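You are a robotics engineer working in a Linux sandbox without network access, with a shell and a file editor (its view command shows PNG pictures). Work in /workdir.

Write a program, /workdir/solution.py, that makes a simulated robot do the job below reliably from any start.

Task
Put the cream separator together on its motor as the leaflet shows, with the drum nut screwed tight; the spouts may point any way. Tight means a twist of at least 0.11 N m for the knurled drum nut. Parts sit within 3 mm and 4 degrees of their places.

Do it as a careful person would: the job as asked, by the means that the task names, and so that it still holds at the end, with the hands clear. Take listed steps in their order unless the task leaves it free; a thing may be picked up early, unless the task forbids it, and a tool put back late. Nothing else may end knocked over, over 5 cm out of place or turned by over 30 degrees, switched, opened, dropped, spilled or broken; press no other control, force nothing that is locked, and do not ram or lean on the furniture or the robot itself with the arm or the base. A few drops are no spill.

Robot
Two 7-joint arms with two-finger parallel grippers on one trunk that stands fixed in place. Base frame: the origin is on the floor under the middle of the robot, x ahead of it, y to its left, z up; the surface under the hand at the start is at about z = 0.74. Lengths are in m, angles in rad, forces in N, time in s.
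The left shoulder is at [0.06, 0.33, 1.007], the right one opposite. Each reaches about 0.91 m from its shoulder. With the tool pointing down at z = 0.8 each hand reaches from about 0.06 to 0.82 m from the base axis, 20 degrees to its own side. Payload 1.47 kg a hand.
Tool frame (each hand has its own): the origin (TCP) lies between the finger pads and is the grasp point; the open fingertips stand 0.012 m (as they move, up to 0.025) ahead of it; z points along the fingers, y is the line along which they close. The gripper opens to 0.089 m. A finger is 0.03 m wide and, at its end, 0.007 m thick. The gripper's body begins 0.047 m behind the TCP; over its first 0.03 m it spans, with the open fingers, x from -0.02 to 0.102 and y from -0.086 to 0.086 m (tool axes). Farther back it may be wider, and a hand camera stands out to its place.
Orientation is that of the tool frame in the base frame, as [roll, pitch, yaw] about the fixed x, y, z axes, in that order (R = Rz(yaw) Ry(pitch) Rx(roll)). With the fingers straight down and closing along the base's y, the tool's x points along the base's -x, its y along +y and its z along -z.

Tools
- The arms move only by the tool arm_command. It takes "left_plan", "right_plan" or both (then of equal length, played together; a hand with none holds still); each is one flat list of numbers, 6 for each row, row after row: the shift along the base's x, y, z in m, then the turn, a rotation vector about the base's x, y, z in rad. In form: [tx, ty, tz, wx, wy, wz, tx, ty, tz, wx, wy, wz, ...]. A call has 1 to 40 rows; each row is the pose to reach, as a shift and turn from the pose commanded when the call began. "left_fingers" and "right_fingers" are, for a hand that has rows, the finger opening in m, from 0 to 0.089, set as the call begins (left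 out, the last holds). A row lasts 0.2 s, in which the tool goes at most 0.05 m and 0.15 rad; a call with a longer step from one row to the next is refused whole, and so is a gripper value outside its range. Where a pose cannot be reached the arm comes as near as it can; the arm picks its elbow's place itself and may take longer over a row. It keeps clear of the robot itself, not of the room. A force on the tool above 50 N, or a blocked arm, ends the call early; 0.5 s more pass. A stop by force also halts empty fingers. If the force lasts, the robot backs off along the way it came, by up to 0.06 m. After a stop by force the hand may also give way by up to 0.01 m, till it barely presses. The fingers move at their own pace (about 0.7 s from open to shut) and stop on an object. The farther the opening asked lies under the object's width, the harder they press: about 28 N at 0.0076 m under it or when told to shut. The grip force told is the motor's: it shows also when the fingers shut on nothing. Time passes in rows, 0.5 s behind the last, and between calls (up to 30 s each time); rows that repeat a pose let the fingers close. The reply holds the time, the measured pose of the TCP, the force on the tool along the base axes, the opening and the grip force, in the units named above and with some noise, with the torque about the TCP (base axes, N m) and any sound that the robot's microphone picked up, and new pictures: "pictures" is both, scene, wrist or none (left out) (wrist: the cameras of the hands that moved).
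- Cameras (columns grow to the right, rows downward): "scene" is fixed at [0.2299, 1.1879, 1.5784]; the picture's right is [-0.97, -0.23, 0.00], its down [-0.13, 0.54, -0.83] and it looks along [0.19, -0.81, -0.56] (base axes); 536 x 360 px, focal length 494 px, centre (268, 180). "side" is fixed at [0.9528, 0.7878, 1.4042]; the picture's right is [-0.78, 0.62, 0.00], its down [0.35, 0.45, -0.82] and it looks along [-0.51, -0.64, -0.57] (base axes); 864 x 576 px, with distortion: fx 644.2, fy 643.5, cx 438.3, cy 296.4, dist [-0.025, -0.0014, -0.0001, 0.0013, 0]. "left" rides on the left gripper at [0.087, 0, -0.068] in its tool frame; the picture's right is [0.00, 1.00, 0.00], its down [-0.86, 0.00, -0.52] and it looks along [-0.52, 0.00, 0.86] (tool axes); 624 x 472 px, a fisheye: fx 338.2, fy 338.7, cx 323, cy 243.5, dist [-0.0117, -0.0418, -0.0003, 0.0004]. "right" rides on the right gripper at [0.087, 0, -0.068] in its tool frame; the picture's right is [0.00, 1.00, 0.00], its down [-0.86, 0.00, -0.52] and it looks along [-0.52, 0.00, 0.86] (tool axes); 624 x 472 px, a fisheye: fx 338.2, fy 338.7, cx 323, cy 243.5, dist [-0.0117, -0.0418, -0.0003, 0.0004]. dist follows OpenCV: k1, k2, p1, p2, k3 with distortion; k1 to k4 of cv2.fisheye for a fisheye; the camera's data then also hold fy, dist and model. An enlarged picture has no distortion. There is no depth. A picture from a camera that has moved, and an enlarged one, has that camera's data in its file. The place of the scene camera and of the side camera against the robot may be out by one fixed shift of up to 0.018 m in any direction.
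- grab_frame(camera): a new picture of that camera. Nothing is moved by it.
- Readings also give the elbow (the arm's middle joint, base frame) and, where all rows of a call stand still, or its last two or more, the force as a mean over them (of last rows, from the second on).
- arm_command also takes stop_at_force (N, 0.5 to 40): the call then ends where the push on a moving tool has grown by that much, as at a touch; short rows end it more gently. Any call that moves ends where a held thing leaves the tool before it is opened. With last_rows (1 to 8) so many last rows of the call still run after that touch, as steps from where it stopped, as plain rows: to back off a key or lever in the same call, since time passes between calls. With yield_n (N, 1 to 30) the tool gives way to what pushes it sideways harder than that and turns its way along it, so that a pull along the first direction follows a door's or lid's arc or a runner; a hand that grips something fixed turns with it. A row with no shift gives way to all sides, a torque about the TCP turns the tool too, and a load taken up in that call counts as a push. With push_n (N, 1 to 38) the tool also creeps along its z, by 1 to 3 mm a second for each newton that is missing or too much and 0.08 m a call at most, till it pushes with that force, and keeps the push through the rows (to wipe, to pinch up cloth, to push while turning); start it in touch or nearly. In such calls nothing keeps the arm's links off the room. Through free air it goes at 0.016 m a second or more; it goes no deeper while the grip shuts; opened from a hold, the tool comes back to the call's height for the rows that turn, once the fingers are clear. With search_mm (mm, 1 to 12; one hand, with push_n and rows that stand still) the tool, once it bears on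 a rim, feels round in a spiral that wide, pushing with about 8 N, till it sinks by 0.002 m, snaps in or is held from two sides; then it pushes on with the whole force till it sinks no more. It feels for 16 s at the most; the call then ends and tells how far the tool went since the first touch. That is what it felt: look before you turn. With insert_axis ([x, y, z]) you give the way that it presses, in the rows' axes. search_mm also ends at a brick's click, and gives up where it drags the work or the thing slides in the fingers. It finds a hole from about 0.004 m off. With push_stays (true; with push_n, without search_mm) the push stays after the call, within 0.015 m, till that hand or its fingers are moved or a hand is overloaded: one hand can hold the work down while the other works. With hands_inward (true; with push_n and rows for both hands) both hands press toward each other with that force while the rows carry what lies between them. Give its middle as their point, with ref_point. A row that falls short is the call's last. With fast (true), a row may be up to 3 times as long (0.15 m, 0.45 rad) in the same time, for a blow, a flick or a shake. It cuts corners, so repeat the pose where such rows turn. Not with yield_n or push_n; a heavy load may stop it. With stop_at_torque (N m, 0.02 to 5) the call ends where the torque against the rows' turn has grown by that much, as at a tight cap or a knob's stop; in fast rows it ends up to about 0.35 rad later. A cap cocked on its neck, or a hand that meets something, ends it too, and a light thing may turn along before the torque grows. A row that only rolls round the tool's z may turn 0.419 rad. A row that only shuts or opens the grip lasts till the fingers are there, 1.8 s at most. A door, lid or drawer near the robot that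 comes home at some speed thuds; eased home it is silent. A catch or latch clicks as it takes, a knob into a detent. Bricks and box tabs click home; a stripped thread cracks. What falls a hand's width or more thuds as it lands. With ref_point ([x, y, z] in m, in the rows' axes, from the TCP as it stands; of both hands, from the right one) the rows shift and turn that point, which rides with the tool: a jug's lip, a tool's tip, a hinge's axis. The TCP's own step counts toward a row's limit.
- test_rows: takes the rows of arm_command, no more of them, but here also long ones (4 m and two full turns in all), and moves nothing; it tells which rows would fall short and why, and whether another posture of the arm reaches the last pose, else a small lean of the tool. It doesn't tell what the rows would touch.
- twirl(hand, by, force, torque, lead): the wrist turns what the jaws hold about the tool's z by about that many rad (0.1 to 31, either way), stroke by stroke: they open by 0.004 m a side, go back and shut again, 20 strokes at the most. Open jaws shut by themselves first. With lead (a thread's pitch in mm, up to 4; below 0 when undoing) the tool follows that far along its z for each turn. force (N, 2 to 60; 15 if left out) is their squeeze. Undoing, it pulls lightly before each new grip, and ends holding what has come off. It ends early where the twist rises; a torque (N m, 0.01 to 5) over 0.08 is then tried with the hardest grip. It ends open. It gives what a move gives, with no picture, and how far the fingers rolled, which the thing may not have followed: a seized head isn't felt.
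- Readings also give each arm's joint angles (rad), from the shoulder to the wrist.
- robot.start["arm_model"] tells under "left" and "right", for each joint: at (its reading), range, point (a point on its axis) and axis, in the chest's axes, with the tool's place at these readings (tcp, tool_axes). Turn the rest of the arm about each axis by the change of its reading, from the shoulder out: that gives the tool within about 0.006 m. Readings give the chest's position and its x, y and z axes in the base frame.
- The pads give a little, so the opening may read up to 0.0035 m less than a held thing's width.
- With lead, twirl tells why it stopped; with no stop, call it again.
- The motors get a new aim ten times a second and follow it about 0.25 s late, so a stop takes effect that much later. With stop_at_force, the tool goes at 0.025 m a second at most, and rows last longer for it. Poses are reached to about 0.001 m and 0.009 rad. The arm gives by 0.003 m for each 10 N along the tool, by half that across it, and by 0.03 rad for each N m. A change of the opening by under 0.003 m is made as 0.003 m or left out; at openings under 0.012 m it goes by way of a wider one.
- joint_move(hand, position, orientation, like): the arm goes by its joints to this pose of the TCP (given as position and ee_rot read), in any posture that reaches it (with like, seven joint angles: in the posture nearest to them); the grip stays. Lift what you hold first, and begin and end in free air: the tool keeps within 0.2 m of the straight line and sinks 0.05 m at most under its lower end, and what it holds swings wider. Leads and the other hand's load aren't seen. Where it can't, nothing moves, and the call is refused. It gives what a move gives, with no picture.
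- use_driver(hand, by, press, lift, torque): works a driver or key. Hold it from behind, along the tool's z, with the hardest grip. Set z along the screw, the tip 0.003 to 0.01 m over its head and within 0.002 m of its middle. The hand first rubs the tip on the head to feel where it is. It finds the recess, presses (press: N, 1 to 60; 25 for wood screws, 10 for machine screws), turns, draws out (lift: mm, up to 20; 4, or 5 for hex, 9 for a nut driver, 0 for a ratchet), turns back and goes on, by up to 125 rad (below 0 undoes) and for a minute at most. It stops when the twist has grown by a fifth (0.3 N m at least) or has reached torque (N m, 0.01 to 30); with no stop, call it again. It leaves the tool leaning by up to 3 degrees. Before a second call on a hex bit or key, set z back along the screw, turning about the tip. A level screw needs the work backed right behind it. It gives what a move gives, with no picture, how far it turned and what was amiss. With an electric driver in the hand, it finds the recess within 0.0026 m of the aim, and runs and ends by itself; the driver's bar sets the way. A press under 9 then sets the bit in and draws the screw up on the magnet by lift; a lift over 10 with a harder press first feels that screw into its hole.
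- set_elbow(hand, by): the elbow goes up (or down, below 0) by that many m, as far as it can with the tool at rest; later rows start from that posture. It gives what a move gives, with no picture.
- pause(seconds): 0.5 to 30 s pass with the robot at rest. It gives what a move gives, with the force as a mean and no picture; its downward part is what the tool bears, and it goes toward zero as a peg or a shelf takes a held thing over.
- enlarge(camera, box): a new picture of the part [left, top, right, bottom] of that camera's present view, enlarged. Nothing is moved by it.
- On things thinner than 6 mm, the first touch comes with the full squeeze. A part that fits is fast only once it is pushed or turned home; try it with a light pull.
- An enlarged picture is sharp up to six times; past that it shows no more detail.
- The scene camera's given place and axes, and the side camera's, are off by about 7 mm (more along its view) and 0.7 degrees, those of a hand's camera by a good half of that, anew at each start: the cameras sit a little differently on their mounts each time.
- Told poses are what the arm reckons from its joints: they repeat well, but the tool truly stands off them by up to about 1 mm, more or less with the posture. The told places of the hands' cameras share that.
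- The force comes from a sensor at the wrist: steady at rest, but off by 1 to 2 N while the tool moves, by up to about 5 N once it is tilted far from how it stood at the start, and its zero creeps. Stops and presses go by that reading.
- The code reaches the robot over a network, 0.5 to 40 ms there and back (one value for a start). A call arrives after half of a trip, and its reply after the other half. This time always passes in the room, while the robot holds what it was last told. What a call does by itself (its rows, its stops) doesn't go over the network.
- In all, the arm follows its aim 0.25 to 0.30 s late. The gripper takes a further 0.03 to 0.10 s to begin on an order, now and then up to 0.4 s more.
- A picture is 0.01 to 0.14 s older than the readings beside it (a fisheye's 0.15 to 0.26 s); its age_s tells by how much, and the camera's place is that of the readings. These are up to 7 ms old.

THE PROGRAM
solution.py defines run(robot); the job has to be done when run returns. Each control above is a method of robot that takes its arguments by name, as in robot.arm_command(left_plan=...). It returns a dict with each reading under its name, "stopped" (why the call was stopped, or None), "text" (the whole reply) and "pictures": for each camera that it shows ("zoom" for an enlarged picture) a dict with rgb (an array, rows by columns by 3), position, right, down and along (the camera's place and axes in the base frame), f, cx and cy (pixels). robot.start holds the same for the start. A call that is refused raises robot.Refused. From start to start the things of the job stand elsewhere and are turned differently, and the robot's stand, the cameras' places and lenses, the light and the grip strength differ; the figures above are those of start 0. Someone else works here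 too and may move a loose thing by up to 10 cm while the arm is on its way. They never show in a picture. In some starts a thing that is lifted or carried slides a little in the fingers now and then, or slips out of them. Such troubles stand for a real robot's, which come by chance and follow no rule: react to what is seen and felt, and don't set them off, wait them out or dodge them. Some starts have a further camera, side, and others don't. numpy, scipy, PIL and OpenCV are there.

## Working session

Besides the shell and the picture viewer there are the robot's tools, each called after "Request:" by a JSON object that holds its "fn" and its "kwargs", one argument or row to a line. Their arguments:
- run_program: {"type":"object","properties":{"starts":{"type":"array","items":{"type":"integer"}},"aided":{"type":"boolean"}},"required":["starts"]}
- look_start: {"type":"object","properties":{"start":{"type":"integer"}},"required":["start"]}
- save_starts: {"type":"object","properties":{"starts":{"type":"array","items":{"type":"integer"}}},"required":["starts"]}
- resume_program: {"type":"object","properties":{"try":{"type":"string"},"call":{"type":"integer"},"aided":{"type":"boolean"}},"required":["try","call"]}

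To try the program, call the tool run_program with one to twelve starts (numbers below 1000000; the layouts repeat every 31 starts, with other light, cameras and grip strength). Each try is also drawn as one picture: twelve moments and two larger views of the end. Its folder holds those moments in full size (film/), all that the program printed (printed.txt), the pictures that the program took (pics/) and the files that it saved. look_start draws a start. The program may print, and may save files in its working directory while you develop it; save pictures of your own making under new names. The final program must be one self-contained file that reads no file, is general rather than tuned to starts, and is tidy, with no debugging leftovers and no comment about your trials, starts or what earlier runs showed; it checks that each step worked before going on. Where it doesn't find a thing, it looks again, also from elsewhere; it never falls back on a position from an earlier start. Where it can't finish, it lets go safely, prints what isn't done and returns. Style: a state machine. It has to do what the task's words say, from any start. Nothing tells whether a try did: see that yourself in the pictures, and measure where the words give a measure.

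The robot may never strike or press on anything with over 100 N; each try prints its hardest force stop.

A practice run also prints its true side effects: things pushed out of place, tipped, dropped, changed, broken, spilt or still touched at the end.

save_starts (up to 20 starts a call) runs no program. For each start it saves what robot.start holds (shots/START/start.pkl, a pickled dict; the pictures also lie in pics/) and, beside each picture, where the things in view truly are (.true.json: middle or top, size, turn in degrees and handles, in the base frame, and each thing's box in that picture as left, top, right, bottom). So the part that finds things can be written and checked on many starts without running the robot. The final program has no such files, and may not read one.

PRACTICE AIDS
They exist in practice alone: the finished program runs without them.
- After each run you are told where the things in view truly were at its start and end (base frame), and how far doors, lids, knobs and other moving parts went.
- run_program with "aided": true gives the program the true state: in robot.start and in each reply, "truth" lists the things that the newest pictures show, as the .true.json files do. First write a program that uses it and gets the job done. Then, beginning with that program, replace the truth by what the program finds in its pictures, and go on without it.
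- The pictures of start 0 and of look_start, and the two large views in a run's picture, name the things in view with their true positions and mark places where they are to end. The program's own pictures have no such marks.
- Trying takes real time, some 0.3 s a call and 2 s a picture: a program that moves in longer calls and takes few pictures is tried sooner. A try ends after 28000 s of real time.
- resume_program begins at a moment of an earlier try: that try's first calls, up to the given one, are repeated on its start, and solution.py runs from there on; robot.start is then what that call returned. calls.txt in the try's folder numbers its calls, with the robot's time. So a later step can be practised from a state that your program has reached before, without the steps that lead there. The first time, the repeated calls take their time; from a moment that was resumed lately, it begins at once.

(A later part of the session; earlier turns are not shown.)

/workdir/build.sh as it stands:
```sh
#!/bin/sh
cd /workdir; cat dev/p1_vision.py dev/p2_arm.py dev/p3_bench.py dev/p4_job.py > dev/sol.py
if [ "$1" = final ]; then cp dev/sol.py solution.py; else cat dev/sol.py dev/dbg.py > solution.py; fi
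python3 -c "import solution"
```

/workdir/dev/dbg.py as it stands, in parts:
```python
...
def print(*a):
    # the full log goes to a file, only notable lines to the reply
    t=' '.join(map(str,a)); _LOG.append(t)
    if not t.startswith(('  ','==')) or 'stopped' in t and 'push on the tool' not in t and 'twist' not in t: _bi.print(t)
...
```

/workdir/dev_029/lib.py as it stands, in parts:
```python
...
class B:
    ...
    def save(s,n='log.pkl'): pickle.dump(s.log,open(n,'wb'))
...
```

View /workdir/runs/041_start283/film.png

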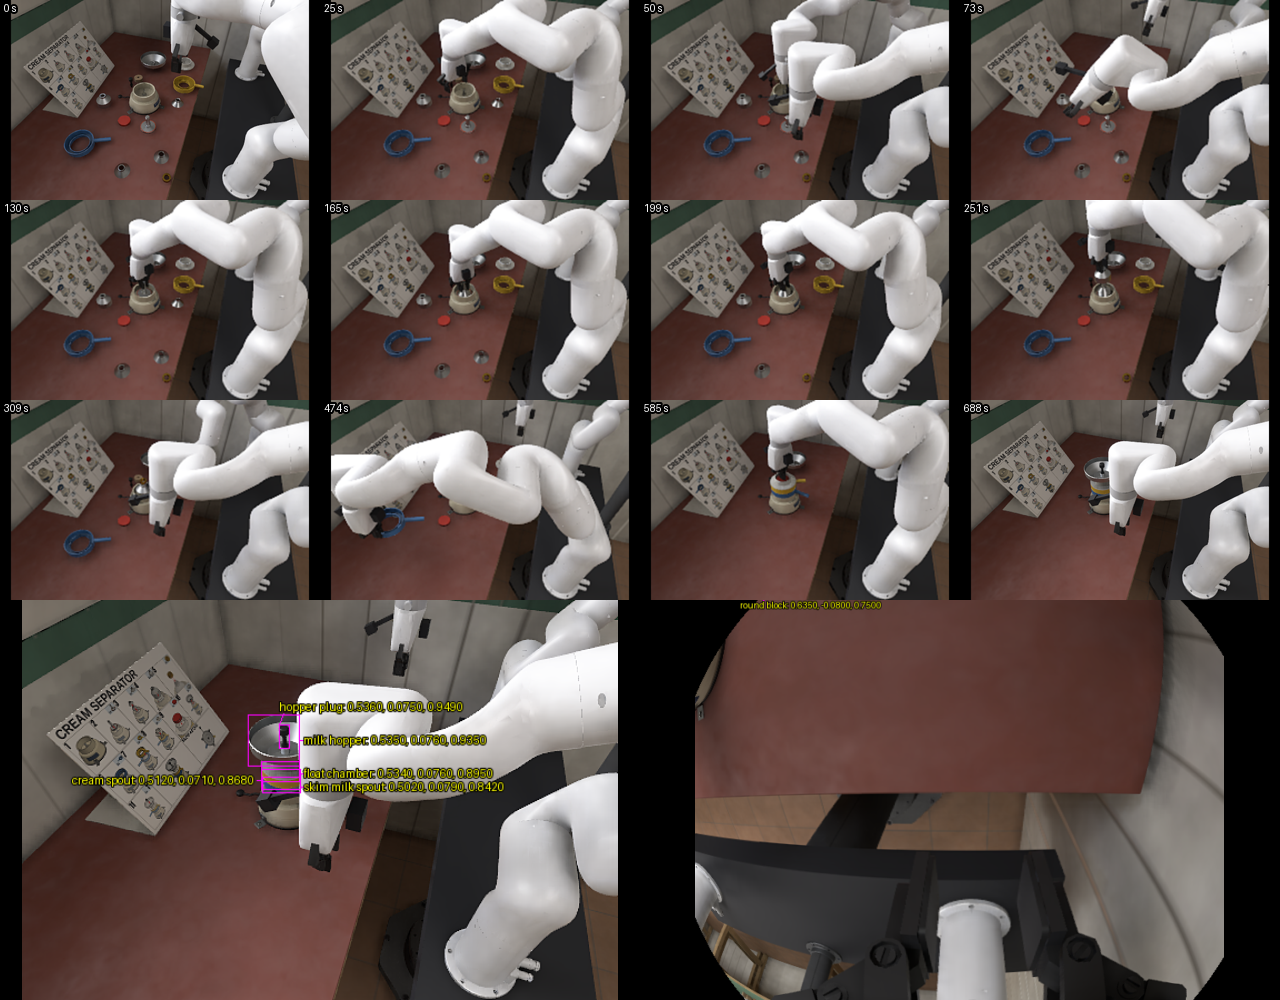

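```bash
cd /workdir && cat dev/e11.py; cat > solution.py <<'EOF'
import numpy as np
def run(robot):
    r = robot.start
    print(r.get('stopped'))
    for s in ('left', 'right'):
        print(s, r[s + '_position'], r[s + '_ee_rot'], r[s + '_force'], r[s + '_moment'], r[s + '_opening'])
    t = {x['name']: x for x in robot.grab_frame(camera='scene').get('truth', [])}
    print([(n, t[n]['centre'], t[n]['tilt']) for n in ('hopper plug', 'milk hopper', 'float chamber', 'float') if n in t])
EOF
```

```text
import numpy as np
np.set_printoptions(precision=1,suppress=True,linewidth=200)
MM=1e-3
def run(robot):
    R=dict(robot.start)
    def show(tag):
        r=robot.grab_frame(camera='left'); T={t['name']:t for t in r['truth']}
        print(tag,np.array(R['left_position'])*1e3,np.array(R['left_force']),*['%s %s y%s'%(n.split()[-1],np.array(T[n]['centre'])*1e3-[585,25,0],T[n]['yaw']) for n in('float chamber','float','milk hopper','hopper plug') if n in T]); return T
    def rows(r,**k): R.update(robot.arm_command(left_plan=[float(x) for x in np.ravel(r)],**k))
    T=show('start'); pos=lambda:np.array(R['left_position']); idle=np.array(R['left_force'])
    home=np.r_[pos()[:2],0.74+0.1767+0.064+0.0246]; b=pos()[:2]-[0.06,0.33]; home[:2]+=0.6*MM*b/np.linalg.norm(b)
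    rows([[0,0,-1.5*MM*k,0,0,0] for k in range(1,9)],stop_at_force=3); show('touch')
    heights=[np.inf,np.inf]
    for _ in range(22):
        heights.append(pos()[2]); short=40-(np.array(R['left_force'])-idle)[2]
        if short<2 or heights[-3]<min(heights[-1]+0.3*MM,home[2]+1.2*MM): break
        rows([*(home-pos())[:2],-min(short*0.25,2.5)*MM,0,0,0]); show('down')
    for _ in range(12):
        if (np.array(R['left_force'])-idle)[2]>4: rows([*(home-pos())[:2],3*MM,0,0,0]); show('up')
    rows([0,0,0.03,0,0,0]); show('end')
```

Request:
{"fn": "resume_program", "kwargs": {
  "try": "041_start283",
  "call": 381,
  "aided": true
}}

```text
start 283: the program ran to its end; ended at 660 s after 1 calls; force stops 0; side effects: none; picture: runs/042_start283/film.png
truly, at the start (base frame, m): drum base middle [0.466, 0.21, 0.778], turned 107.0 degrees; drum cone middle [0.487, 0.431, 0.752], turned 176.0 degrees; drum cone middle [0.364, 0.329, 0.752], turned -102.0 degrees; drum cone middle [0.379, 0.023, 0.752], turned 117.0 degrees; drum hood middle [0.725, 0.143, 0.768], turned 145.0 degrees; skim milk spout middle [0.669, 0.371, 0.756], turned -150.0 degrees; cream spout middle [0.355, -0.111, 0.756], turned -168.0 degrees; float chamber middle [0.419, -0.3, 0.757], turned -29.0 degrees; float middle [0.581, 0.216, 0.746], turned 169.0 degrees; milk hopper middle [0.6, -0.232, 0.769], turned -9.0 degrees; hopper plug middle [0.646, -0.012, 0.772], turned 166.0 degrees; knurled drum nut middle [0.317, 0.406, 0.746], turned 105.0 degrees; round block middle [0.635, -0.08, 0.75], turned -90.0 degrees
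truly, at the end (base frame, m): drum base middle [0.536, 0.075, 0.842], turned 104.0 degrees; drum cone middle [0.536, 0.076, 0.846], turned 159.0 degrees; drum cone middle [0.536, 0.076, 0.836], turned -104.0 degrees; drum cone middle [0.536, 0.076, 0.826], turned 108.0 degrees; drum hood middle [0.536, 0.076, 0.84], turned 140.0 degrees; skim milk spout middle [0.501, 0.077, 0.842], turned 176.0 degrees; cream spout middle [0.516, 0.062, 0.868], turned -145.0 degrees; float chamber middle [0.535, 0.075, 0.895], turned -28.0 degrees; float middle [0.535, 0.076, 0.894], turned 68.0 degrees; milk hopper middle [0.535, 0.075, 0.935], turned -13.0 degrees; hopper plug middle [0.536, 0.074, 0.96], turned 161.0 degrees; knurled drum nut middle [0.536, 0.075, 0.875], turned 97.0 degrees; round block middle [0.635, -0.08, 0.75], turned -90.0 degrees; separator leaflet middle [0.907, 0.064, 0.873], turned -86.0 degrees
stopped in row 9 (left hand): the force on the tool changed by as much as was asked; the commanded pose now lies on the row's line, as far along as the tool got
left [0.5347, 0.0748, 1.0163] [-3.14, -0.002, -0.49] [0.3, 0.2, 0.0] [0.0, 0.0, 0.0] 0.0
right [0.3597, -0.3303, 0.9566] [-3.136, 0.0, -0.002] [-0.4, -0.4, 0.1] [0.05, -0.06, -0.01] 0.0346
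[('hopper plug', [0.536, 0.074, 0.96], 0), ('milk hopper', [0.535, 0.075, 0.935], 0), ('float chamber', [0.535, 0.075, 0.895], 0), ('float', [0.535, 0.076, 0.894], 0)]
```

Request:
{"fn": "resume_program", "kwargs": {
  "try": "041_start283",
  "call": 390,
  "aided": true
}}

```text
start 283: the program ran to its end; ended at 667 s after 1 calls; force stops 0; side effects: separator plug is still touched; picture: runs/043_start283/film.png
truly, at the start (base frame, m): drum base middle [0.466, 0.21, 0.778], turned 107.0 degrees; drum cone middle [0.487, 0.431, 0.752], turned 176.0 degrees; drum cone middle [0.364, 0.329, 0.752], turned -102.0 degrees; drum cone middle [0.379, 0.023, 0.752], turned 117.0 degrees; drum hood middle [0.725, 0.143, 0.768], turned 145.0 degrees; skim milk spout middle [0.669, 0.371, 0.756], turned -150.0 degrees; cream spout middle [0.355, -0.111, 0.756], turned -168.0 degrees; float chamber middle [0.419, -0.3, 0.757], turned -29.0 degrees; float middle [0.581, 0.216, 0.746], turned 169.0 degrees; milk hopper middle [0.6, -0.232, 0.769], turned -9.0 degrees; hopper plug middle [0.646, -0.012, 0.772], turned 166.0 degrees; knurled drum nut middle [0.317, 0.406, 0.746], turned 105.0 degrees; round block middle [0.635, -0.08, 0.75], turned -90.0 degrees
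truly, at the end (base frame, m): skim milk spout middle [0.501, 0.077, 0.842], turned 176.0 degrees; cream spout middle [0.516, 0.062, 0.868], turned -145.0 degrees; float chamber middle [0.535, 0.075, 0.895], turned -28.0 degrees; milk hopper middle [0.535, 0.075, 0.935], turned -13.0 degrees; hopper plug middle [0.536, 0.074, 0.948], turned 161.0 degrees; round block middle [0.635, -0.08, 0.75], turned -90.0 degrees; separator leaflet middle [0.907, 0.064, 0.873], turned -86.0 degrees
None
left [0.5347, 0.0751, 1.0047] [-3.14, -0.011, -0.49] [-3.2, 3.3, 15.8] [0.07, 0.1, -0.02] 0.0
right [0.3594, -0.3303, 0.9567] [-3.136, 0.0, -0.002] [-0.4, -0.3, 0.2] [0.04, -0.06, 0.0] 0.0346
[('hopper plug', [0.536, 0.074, 0.948], 0), ('milk hopper', [0.535, 0.075, 0.935], 0), ('float chamber', [0.535, 0.075, 0.895], 0)]
```

Request:
{"fn": "resume_program", "kwargs": {
  "try": "041_start283",
  "call": 394,
  "aided": true
}}

```text
start 283: the program ran to its end; ended at 670 s after 1 calls; force stops 0; side effects: separator plug is still touched; picture: runs/044_start283/film.png
truly, at the start (base frame, m): drum base middle [0.466, 0.21, 0.778], turned 107.0 degrees; drum cone middle [0.487, 0.431, 0.752], turned 176.0 degrees; drum cone middle [0.364, 0.329, 0.752], turned -102.0 degrees; drum cone middle [0.379, 0.023, 0.752], turned 117.0 degrees; drum hood middle [0.725, 0.143, 0.768], turned 145.0 degrees; skim milk spout middle [0.669, 0.371, 0.756], turned -150.0 degrees; cream spout middle [0.355, -0.111, 0.756], turned -168.0 degrees; float chamber middle [0.419, -0.3, 0.757], turned -29.0 degrees; float middle [0.581, 0.216, 0.746], turned 169.0 degrees; milk hopper middle [0.6, -0.232, 0.769], turned -9.0 degrees; hopper plug middle [0.646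, -0.012, 0.772], turned 166.0 degrees; knurled drum nut middle [0.317, 0.406, 0.746], turned 105.0 degrees; round block middle [0.635, -0.08, 0.75], turned -90.0 degrees
truly, at the end (base frame, m): skim milk spout middle [0.501, 0.077, 0.842], turned 176.0 degrees; cream spout middle [0.516, 0.062, 0.868], turned -145.0 degrees; float chamber middle [0.535, 0.075, 0.895], turned -28.0 degrees; milk hopper middle [0.535, 0.075, 0.935], turned -13.0 degrees; hopper plug middle [0.536, 0.074, 0.948], turned 161.0 degrees; round block middle [0.635, -0.08, 0.75], turned -90.0 degrees; separator leaflet middle [0.907, 0.064, 0.873], turned -86.0 degrees
None
left [0.5349, 0.075, 1.0047] [-3.14, -0.005, -0.489] [-0.2, 1.2, 6.2] [0.01, -0.03, 0.0] 0.0
right [0.3596, -0.3303, 0.9566] [-3.136, 0.0, -0.002] [-0.7, -0.6, 0.3] [0.08, -0.1, -0.01] 0.0346
[('hopper plug', [0.536, 0.074, 0.948], 0), ('milk hopper', [0.535, 0.075, 0.935], 0), ('float chamber', [0.535, 0.075, 0.895], 0)]
```

Request:
{"fn": "resume_program", "kwargs": {
  "try": "041_start283",
  "call": 395,
  "aided": true
}}

```text
start 283: the program ran to its end; ended at 671 s after 1 calls; force stops 1, the hardest at 51 N; side effects: separator plug is still touched; picture: runs/045_start283/film.png
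truly, at the start (base frame, m): drum base middle [0.466, 0.21, 0.778], turned 107.0 degrees; drum cone middle [0.487, 0.431, 0.752], turned 176.0 degrees; drum cone middle [0.364, 0.329, 0.752], turned -102.0 degrees; drum cone middle [0.379, 0.023, 0.752], turned 117.0 degrees; drum hood middle [0.725, 0.143, 0.768], turned 145.0 degrees; skim milk spout middle [0.669, 0.371, 0.756], turned -150.0 degrees; cream spout middle [0.355, -0.111, 0.756], turned -168.0 degrees; float chamber middle [0.419, -0.3, 0.757], turned -29.0 degrees; float middle [0.581, 0.216, 0.746], turned 169.0 degrees; milk hopper middle [0.6, -0.232, 0.769], turned -9.0 degrees; hopper plug middle [0.646, -0.012, 0.772], turned 166.0 degrees; knurled drum nut middle [0.317, 0.406, 0.746], turned 105.0 degrees; round block middle [0.635, -0.08, 0.75], turned -90.0 degrees
truly, at the end (base frame, m): skim milk spout middle [0.502, 0.079, 0.842], turned 172.0 degrees; cream spout middle [0.512, 0.071, 0.868], turned -169.0 degrees; float chamber middle [0.534, 0.076, 0.895], turned -57.0 degrees; milk hopper middle [0.534, 0.077, 0.935], turned -63.0 degrees; hopper plug middle [0.534, 0.076, 0.949], turned 111.0 degrees; round block middle [0.635, -0.08, 0.75], turned -90.0 degrees; separator leaflet middle [0.907, 0.064, 0.873], turned -86.0 degrees
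stopped in row 1 (left hand): the force on the tool passed its limit at 51 N (the readings are from after the stop); the commanded pose is now the measured one
left [0.5343, 0.0749, 1.0049] [3.141, -0.002, -0.49] [0.0, 0.2, 0.5] [-0.06, -0.03, -0.01] 0.0
right [0.3597, -0.3304, 0.9566] [-3.136, 0.0, -0.002] [-0.2, -0.4, 0.5] [0.06, -0.01, -0.01] 0.0346
[('hopper plug', [0.534, 0.076, 0.949], 1), ('milk hopper', [0.534, 0.077, 0.935], 0), ('float chamber', [0.534, 0.076, 0.895], 0)]
```

```bash
cd /workdir && cat > solution.py <<'EOF'
import numpy as np
def show(tag, r):
    t = {x['name']: x for x in r.get('truth', [])}
    print(tag, r['left_position'], r['left_force'], r['left_moment'], r.get('stopped'), [(n, t[n]['centre'], t[n]['yaw']) for n in ('hopper plug', 'milk hopper') if n in t])
def run(robot):
    print('.' * 200)
    for k in range(3):
        show('up', robot.arm_command(left_plan=[0, 0, 0.003, 0, 0, 0], pictures='wrist'))
    show('up', robot.arm_command(left_plan=[0, 0, 0.02, 0, 0, 0], pictures='wrist'))
EOF
```

```text
(no output)
```

Request:
{"fn": "resume_program", "kwargs": {
  "try": "041_start283",
  "call": 394,
  "aided": true
}}

```text
start 283: the program ran to its end; ended at 673 s after 4 calls; force stops 1, the hardest at 51 N; side effects: none; picture: runs/046_start283/film.png
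truly, at the start (base frame, m): drum base middle [0.466, 0.21, 0.778], turned 107.0 degrees; drum cone middle [0.487, 0.431, 0.752], turned 176.0 degrees; drum cone middle [0.364, 0.329, 0.752], turned -102.0 degrees; drum cone middle [0.379, 0.023, 0.752], turned 117.0 degrees; drum hood middle [0.725, 0.143, 0.768], turned 145.0 degrees; skim milk spout middle [0.669, 0.371, 0.756], turned -150.0 degrees; cream spout middle [0.355, -0.111, 0.756], turned -168.0 degrees; float chamber middle [0.419, -0.3, 0.757], turned -29.0 degrees; float middle [0.581, 0.216, 0.746], turned 169.0 degrees; milk hopper middle [0.6, -0.232, 0.769], turned -9.0 degrees; hopper plug middle [0.646, -0.012, 0.772], turned 166.0 degrees; knurled drum nut middle [0.317, 0.406, 0.746], turned 105.0 degrees; round block middle [0.635, -0.08, 0.75], turned -90.0 degrees
truly, at the end (base frame, m): skim milk spout middle [0.502, 0.079, 0.842], turned 172.0 degrees; cream spout middle [0.512, 0.071, 0.868], turned -169.0 degrees; float chamber middle [0.534, 0.076, 0.895], turned -57.0 degrees; milk hopper middle [0.534, 0.077, 0.935], turned -63.0 degrees; hopper plug middle [0.534, 0.076, 0.949], turned 111.0 degrees; round block middle [0.635, -0.08, 0.75], turned -90.0 degrees; separator leaflet middle [0.907, 0.064, 0.873], turned -86.0 degrees
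........................................................................................................................................................................................................
up [0.5344, 0.075, 1.0048] [0.0, 0.2, 0.5] [-0.06, -0.03, -0.01] stopped in row 1 (left hand): the force on the tool passed its limit at 51 N (the readings are from after the stop); the commanded pose is now the measured one [('hopper plug', [0.534, 0.076, 0.949], 111.0), ('milk hopper', [0.534, 0.077, 0.935], -63.0)]
up [0.5345, 0.0754, 1.0078] [-0.1, 0.0, 0.0] [0.01, -0.02, 0.0] None [('hopper plug', [0.534, 0.076, 0.949], 111.0), ('milk hopper', [0.534, 0.077, 0.935], -63.0)]
up [0.5351, 0.0758, 1.0113] [0.2, 0.2, -0.1] [-0.02, 0.04, -0.01] None [('hopper plug', [0.534, 0.076, 0.949], 111.0), ('milk hopper', [0.534, 0.077, 0.935], -63.0)]
up [0.5347, 0.0747, 1.0302] [-0.1, 0.2, 0.2] [-0.01, -0.03, 0.01] None [('hopper plug', [0.534, 0.076, 0.949], 111.0), ('milk hopper', [0.534, 0.077, 0.935], -63.0)]
```

```bash
cd /workdir && cat > solution.py <<'EOF'
import numpy as np
def show(tag, r, robot):
    t = {x['name']: x for x in robot.grab_frame(camera='left').get('truth', [])}
    print(tag, r['time'], r['left_position'], r['left_force'], r['left_moment'], r.get('stopped'), [(n, t[n]['centre'], t[n]['yaw']) for n in ('hopper plug', 'milk hopper') if n in t])
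def run(robot):
    print('.' * 200)
    for k in range(2):
        show('pause', robot.pause(seconds=0.5), robot)
    for k in range(2):
        show('up', robot.arm_command(left_plan=[0, 0, 0.003, 0, 0, 0]), robot)
    show('up', robot.arm_command(left_plan=[0, 0, 0.02, 0, 0, 0]), robot)
EOF
```

```text
(no output)
```

Request:
{"fn": "resume_program", "kwargs": {
  "try": "041_start283",
  "call": 394,
  "aided": true
}}

```text
start 283: the program ran to its end; ended at 675 s after 10 calls; force stops 0; side effects: none; picture: runs/047_start283/film.png
truly, at the start (base frame, m): drum base middle [0.466, 0.21, 0.778], turned 107.0 degrees; drum cone middle [0.487, 0.431, 0.752], turned 176.0 degrees; drum cone middle [0.364, 0.329, 0.752], turned -102.0 degrees; drum cone middle [0.379, 0.023, 0.752], turned 117.0 degrees; drum hood middle [0.725, 0.143, 0.768], turned 145.0 degrees; skim milk spout middle [0.669, 0.371, 0.756], turned -150.0 degrees; cream spout middle [0.355, -0.111, 0.756], turned -168.0 degrees; float chamber middle [0.419, -0.3, 0.757], turned -29.0 degrees; float middle [0.581, 0.216, 0.746], turned 169.0 degrees; milk hopper middle [0.6, -0.232, 0.769], turned -9.0 degrees; hopper plug middle [0.646, -0.012, 0.772], turned 166.0 degrees; knurled drum nut middle [0.317, 0.406, 0.746], turned 105.0 degrees; round block middle [0.635, -0.08, 0.75], turned -90.0 degrees
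truly, at the end (base frame, m): skim milk spout middle [0.501, 0.077, 0.842], turned 176.0 degrees; cream spout middle [0.516, 0.062, 0.868], turned -145.0 degrees; float chamber middle [0.535, 0.075, 0.895], turned -28.0 degrees; milk hopper middle [0.535, 0.075, 0.935], turned -13.0 degrees; hopper plug middle [0.536, 0.074, 0.948], turned 161.0 degrees; round block middle [0.635, -0.08, 0.75], turned -90.0 degrees; separator leaflet middle [0.907, 0.064, 0.873], turned -86.0 degrees
........................................................................................................................................................................................................
pause 670.8 [0.5348, 0.075, 1.0047] [-0.4, 1.2, 6.0] [0.03, -0.03, 0.01] None [('hopper plug', [0.536, 0.074, 0.948], 161.0), ('milk hopper', [0.535, 0.075, 0.935], -13.0)]
pause 671.9 [0.5348, 0.075, 1.0047] [-0.4, 1.4, 6.0] [0.01, -0.03, 0.0] None [('hopper plug', [0.536, 0.074, 0.948], 161.0), ('milk hopper', [0.535, 0.075, 0.935], -13.0)]
up 672.9 [0.5341, 0.075, 1.0045] [0.6, 0.8, 2.7] [-0.03, -0.01, 0.0] None [('hopper plug', [0.535, 0.074, 0.948], 161.0), ('milk hopper', [0.535, 0.075, 0.935], -13.0)]
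up 673.9 [0.534, 0.075, 1.0057] [0.1, 0.2, 0.6] [-0.02, 0.0, 0.0] None [('hopper plug', [0.536, 0.074, 0.948], 161.0), ('milk hopper', [0.535, 0.075, 0.935], -13.0)]
up 674.7 [0.5342, 0.0751, 1.0261] [0.5, -0.1, 0.1] [0.04, 0.05, 0.01] None [('hopper plug', [0.536, 0.074, 0.948], 161.0), ('milk hopper', [0.535, 0.075, 0.935], -13.0)]
```

```bash
cd /workdir && ./build.sh final && cmp solution.py dev/solution_041.py && echo restored
python3 - <<'EOF'
import glob,os
for r in (279,280,309,286,304,307,306):
    fs=sorted(os.path.basename(f)[:-4] for f in glob.glob(f'/workdir/runs/041_start{r}/pics/*.png'))
    print(r,' '.join(f.replace('_zoom','z').replace('_left','L').replace('_right','R') for f in fs[4:]))
EOF
python3 - <<'EOF'
import numpy as np
D={279:((585,25),dict(skim=(619,25,2),cream=(564,36,154),ch=(585,27),fl=(585,26),ho=(586,26),pl=(586,26))),
280:((585,-25),dict(skim=(613,-44,-34),cream=(562,-26,-176),ch=(586,-25),fl=(585,-25),ho=(585,-25),pl=(586,-25))),
281:((585,-25),dict(skim=(612,-5,37),cream=(593,-2,74),ch=(586,-25),fl=(586,-25),ho=(586,-24),pl=(586,-24))),
283:((535,75),dict(skim=(502,79,172),cream=(512,71,-169),ch=(534,76),fl=(537,75),ho=(535,76),pl=(536,75))),
284:((585,-25),dict(skim=(553,-16,165),cream=(562,-30,-166),ch=(585,-24),fl=(585,-25),ho=(586,-25),pl=(586,-24))),
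285:((585,25),dict(skim=(569,55,117),cream=(583,2,-95),ch=(584,25),fl=(584,25),ho=(585,24),pl=(585,24))),
286:((585,125),dict(skim=(606,151,51),cream=(565,111,-148),ch=(585,125),fl=(585,125),ho=(585,126),pl=(585,126))),
303:((435,75),dict(skim=(462,55,-36),cream=(421,95,126),ch=(434,75),fl=(435,75),ho=(435,75),pl=(435,74))),
304:((535,125),dict(skim=(545,94,-71),cream=(528,148,107),ch=(534,126),fl=(534,126),ho=(534,126),pl=(534,126))),
306:((535,125),dict(skim=(568,132,14),cream=(556,113,-30),ch=(534,125),fl=(535,125),ho=(535,124),pl=(535,124))),
307:((585,-75),dict(skim=(573,-43,112),cream=(591,-98,-75),ch=(585,-76),fl=(585,-74),ho=(585,-75),pl=(586,-75))),
309:((535,75),dict(skim=(522,105,114),cream=(536,99,89),ch=(534,75),fl=(534,75),ho=(534,75),pl=(534,75)))}
for r,(m,d) in D.items():
    o={}
    for k,v in d.items():
        p=np.array(v[:2],float)
        if len(v)==3: p-= {'skim':33.5,'cream':24}[k]*np.array([np.cos(np.radians(v[2])),np.sin(np.radians(v[2]))])
        o[k]=round(float(np.linalg.norm(p-m)),1)
    print(r,o,'float-chamber',round(float(np.linalg.norm(np.subtract(d['fl'],d['ch']))),1))
EOF
```

```text
restored
279 001L 002R 016z 020z 023z 027z 032z 037z 040z 044z 048z 053z 058L 061L 065R 068R 074R 075z 080z 088z 096z 102L 103z 107z 115z 124z 131L 132z 136z 143z 151z 157L 158z 163z 170z 178z 184L 185z 190z 197z 205z 211L 212z 216z 222z 261z 267L 268z 272z 277L 281L 284R 287R 293L 294z 298z 304z 312z 317z 323z 328R 329z 333z 340z 347z 351R 352z 356z 363z 370z 376R 377z 381z 389z 396z 407z 412R 413z 418z 425z 432z 437z 443z 448z 455z 461R 462z 466z 472z 481z 511z
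280 001L 002R 016z 019z 023z 026z 031z 037z 040z 044z 047z 052z 057L 060L 064R 067R 073L 074z 079z 086z 094z 100L 101z 105z 112z 121z 128L 129z 133z 140z 148z 154L 155z 160z 166z 174z 180L 181z 186z 193z 201z 205L 206z 211z 216z 255z 263L 264z 268z 274L 277L 280R 283R 289L 290z 294z 300z 308z 314R 315z 319z 325z 333z 338R 339z 343z 350z 358z 364R 365z 369z 375z 382z 391z 392z 402z 407R 408z 412z 419z 426z 432L 433z 437z 443z 453z 480z
309 001L 002R 016z 019z 023z 027z 032z 037z 040z 044z 048z 053z 058L 061L 065R 068R 074L 075z 080z 087z 096z 102L 103z 107z 115z 124z 130L 132z 136z 144z 152z 158L 159z 164z 170z 178z 185L 186z 190z 198z 206z 211L 212z 217z 223z 261z 267L 268z 276L 279L 282R 285R 291L 294L 297L 301L 302z 307z 313z 320z 327R 328z 332z 338z 345z 349R 350z 355z 361z 368z 373z 380z 385R 386z 390z 397z 404z 416z 421R 422z 426z 433z 441z 447L 448z 452z 458z 466z 487z
286 001L 002R 016z 019z 023z 026z 031z 036z 039z 043z 046z 050z 055L 058L 062R 065R 071L 072z 077L 081L 084R 087R 093L 094z 099z 106z 115z 121L 122z 127z 134z 143z 149L 150z 155z 162z 170z 177L 178z 182z 190z 198z 203L 204z 208z 215z 223z 227L 228z 232z 239z 277z 284L 285z 289z 296z 303z 309R 310z 314z 321z 328z 332R 333z 337z 344z 351z 356z 362z 369L 370z 374z 380z 387z 398z 403R 404z 408z 415z 422z 428L 429z 433z 440z 448z 473z
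304 001L 002R 016z 019z 023z 026z 031z 037z 040z 044z 047z 052z 057L 061L 064R 068R 074L 075z 080L 084L 087R 090R 096L 097z 102z 109z 118z 123L 124z 129z 135z 144z 150L 151z 156z 162z 170z 177L 178z 182z 190z 198z 204L 205z 209z 217z 225z 229L 230z 234z 241z 279z 285L 286z 290z 295z 303z 314L 315z 319z 330z 337z 342R 343z 347z 354z 361z 367R 368z 372z 379z 387z 398z 403R 404z 409z 416z 423z 428L 429z 433z 440z 448z 472z
307 001L 002R 016z 019z 023z 026z 031z 037z 040z 044z 047z 052z 058L 061L 065R 068R 074L 075z 080L 083L 087R 090R 096L 097z 102z 107z 116z 122L 123z 128z 136z 144z 150L 151z 156z 164L 168L 171R 174R 180L 181z 185z 192z 200z 205L 206z 210z 217z 225z 231R 232z 236z 246L 249L 252R 255R 261L 264L 267L 273R 274z 278z 282z 289z 303L 306L 311R 314R 320L 321z 325z 331z 338z 344L 345z 349z 355z 393z 401L 402z 406z 412z 419z 426R 427z 431z 437z 444z 449R 450z 454z 461z 468z 474R 475z 479z 485z 492z 503z 508R 509z 513z 520z 527z 533R 534z 538z 544z 553z 575z
306 001L 002R 016z 020z 023z 027z 032z 037z 041z 044z 048z 053z 058L 061L 065R 068R 074L 075z 080z 088L 091L 095R 098R 104L 105z 109z 117z 125z 130L 131z 136z 143z 151z 157L 158z 163z 169z 177z 183L 184z 189z 195z 203z 208L 209z 213z 220z 228z 233L 234z 238z 245z 282z 288L 289z 293z 299z 307z 312R 313z 317z 323z 331z 335R 336z 340z 346z 354z 360R 361z 365z 372z 379z 391z 396R 397z 401z 409z 416z 423L 424z 428z 434z 443z 471z
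279 {'skim': 1.3, 'cream': 0.7, 'ch': 2.0, 'fl': 1.0, 'ho': 1.4, 'pl': 1.4} float-chamber 1.0
280 {'skim': 0.4, 'cream': 1.2, 'ch': 1.0, 'fl': 0.0, 'ho': 0.0, 'pl': 1.0} float-chamber 1.0
281 {'skim': 0.3, 'cream': 1.4, 'ch': 1.0, 'fl': 1.0, 'ho': 1.4, 'pl': 1.4} float-chamber 0.0
283 {'skim': 0.7, 'cream': 0.8, 'ch': 1.4, 'fl': 2.0, 'ho': 1.0, 'pl': 1.0} float-chamber 3.2
284 {'skim': 0.5, 'cream': 0.9, 'ch': 1.0, 'fl': 0.0, 'ho': 1.0, 'pl': 1.4} float-chamber 1.0
285 {'skim': 0.8, 'cream': 0.9, 'ch': 1.0, 'fl': 1.0, 'ho': 1.0, 'pl': 1.0} float-chamber 0.0
286 {'skim': 0.1, 'cream': 1.3, 'ch': 0.0, 'fl': 0.0, 'ho': 1.0, 'pl': 1.0} float-chamber 0.0
303 {'skim': 0.3, 'cream': 0.6, 'ch': 1.0, 'fl': 0.0, 'ho': 0.0, 'pl': 1.0} float-chamber 1.0
304 {'skim': 1.1, 'cream': 0.1, 'ch': 1.4, 'fl': 1.4, 'ho': 1.4, 'pl': 1.4} float-chamber 0.0
306 {'skim': 1.2, 'cream': 0.2, 'ch': 1.0, 'fl': 0.0, 'ho': 1.0, 'pl': 1.0} float-chamber 1.0
307 {'skim': 1.1, 'cream': 0.3, 'ch': 1.0, 'fl': 1.0, 'ho': 0.0, 'pl': 1.0} float-chamber 2.0
309 {'skim': 0.9, 'cream': 0.6, 'ch': 1.0, 'fl': 1.0, 'ho': 1.0, 'pl': 1.0} float-chamber 0.0
```

```bash
cd /workdir && python3 - <<'EOF'
from PIL import Image, ImageDraw
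import glob
L=[(279,268),(279,272),(280,264),(280,268),(309,268),(309,276),(286,72),(304,75),(307,75),(280,382),(280,392),(280,402)]
W=Image.new('RGB',(4*330,3*330))
for i,(r,n) in enumerate(L):
    im=Image.open(glob.glob(f'runs/041_start{r}/pics/{n:03d}_*.png')[0]).convert('RGB').resize((330,330))
    ImageDraw.Draw(im).text((4,4),f'{r}:{n}',fill=(255,255,0)); W.paste(im,(330*(i%4),330*(i//4)))
W.save('dev/m041.png')
EOF
```

```text
(no output)
```

View /workdir/dev/m041.png

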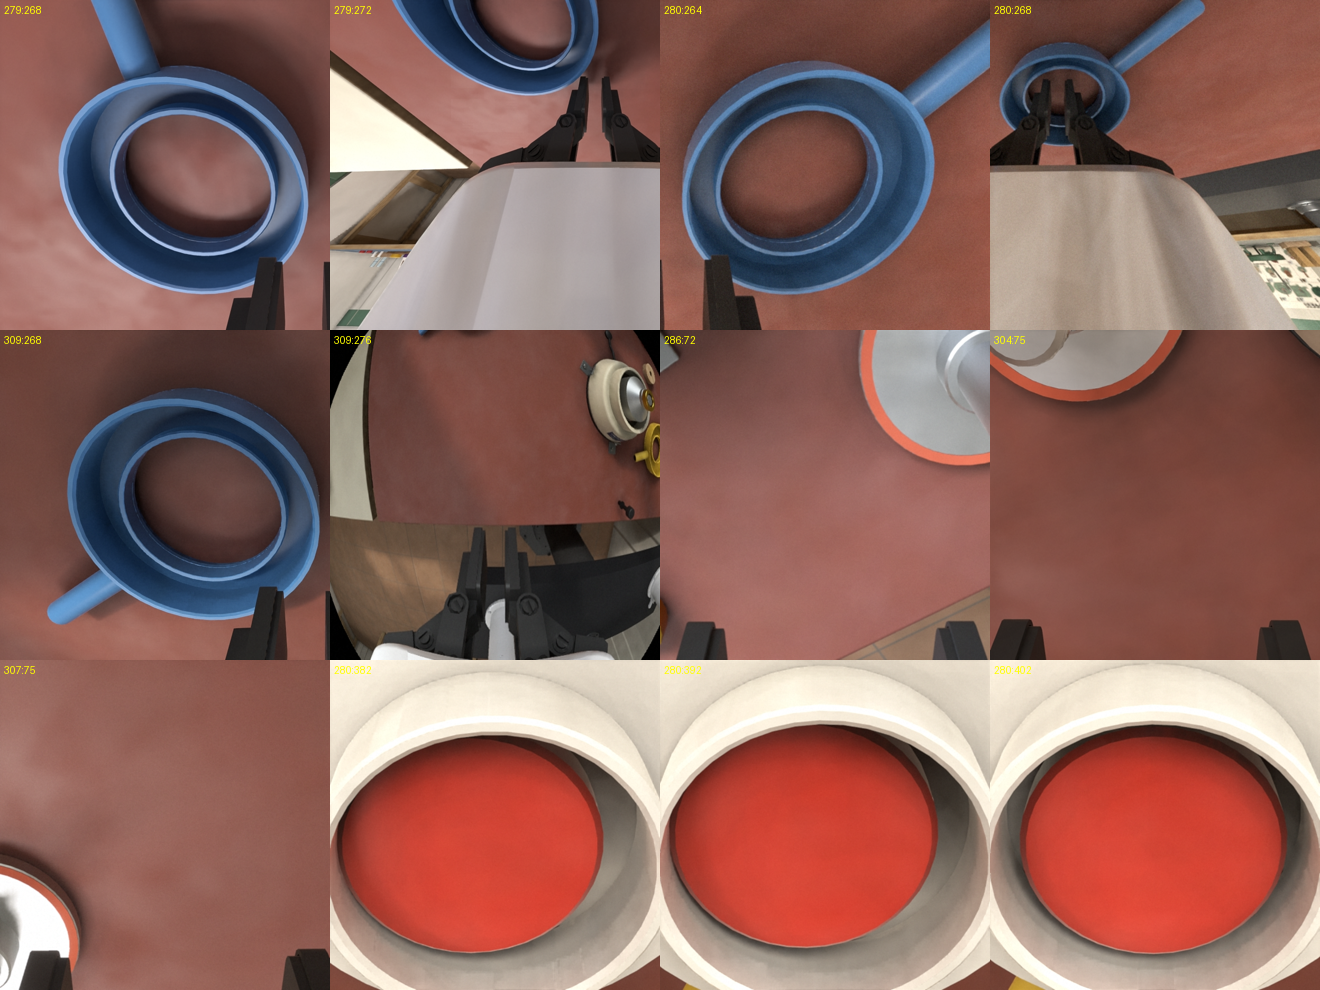

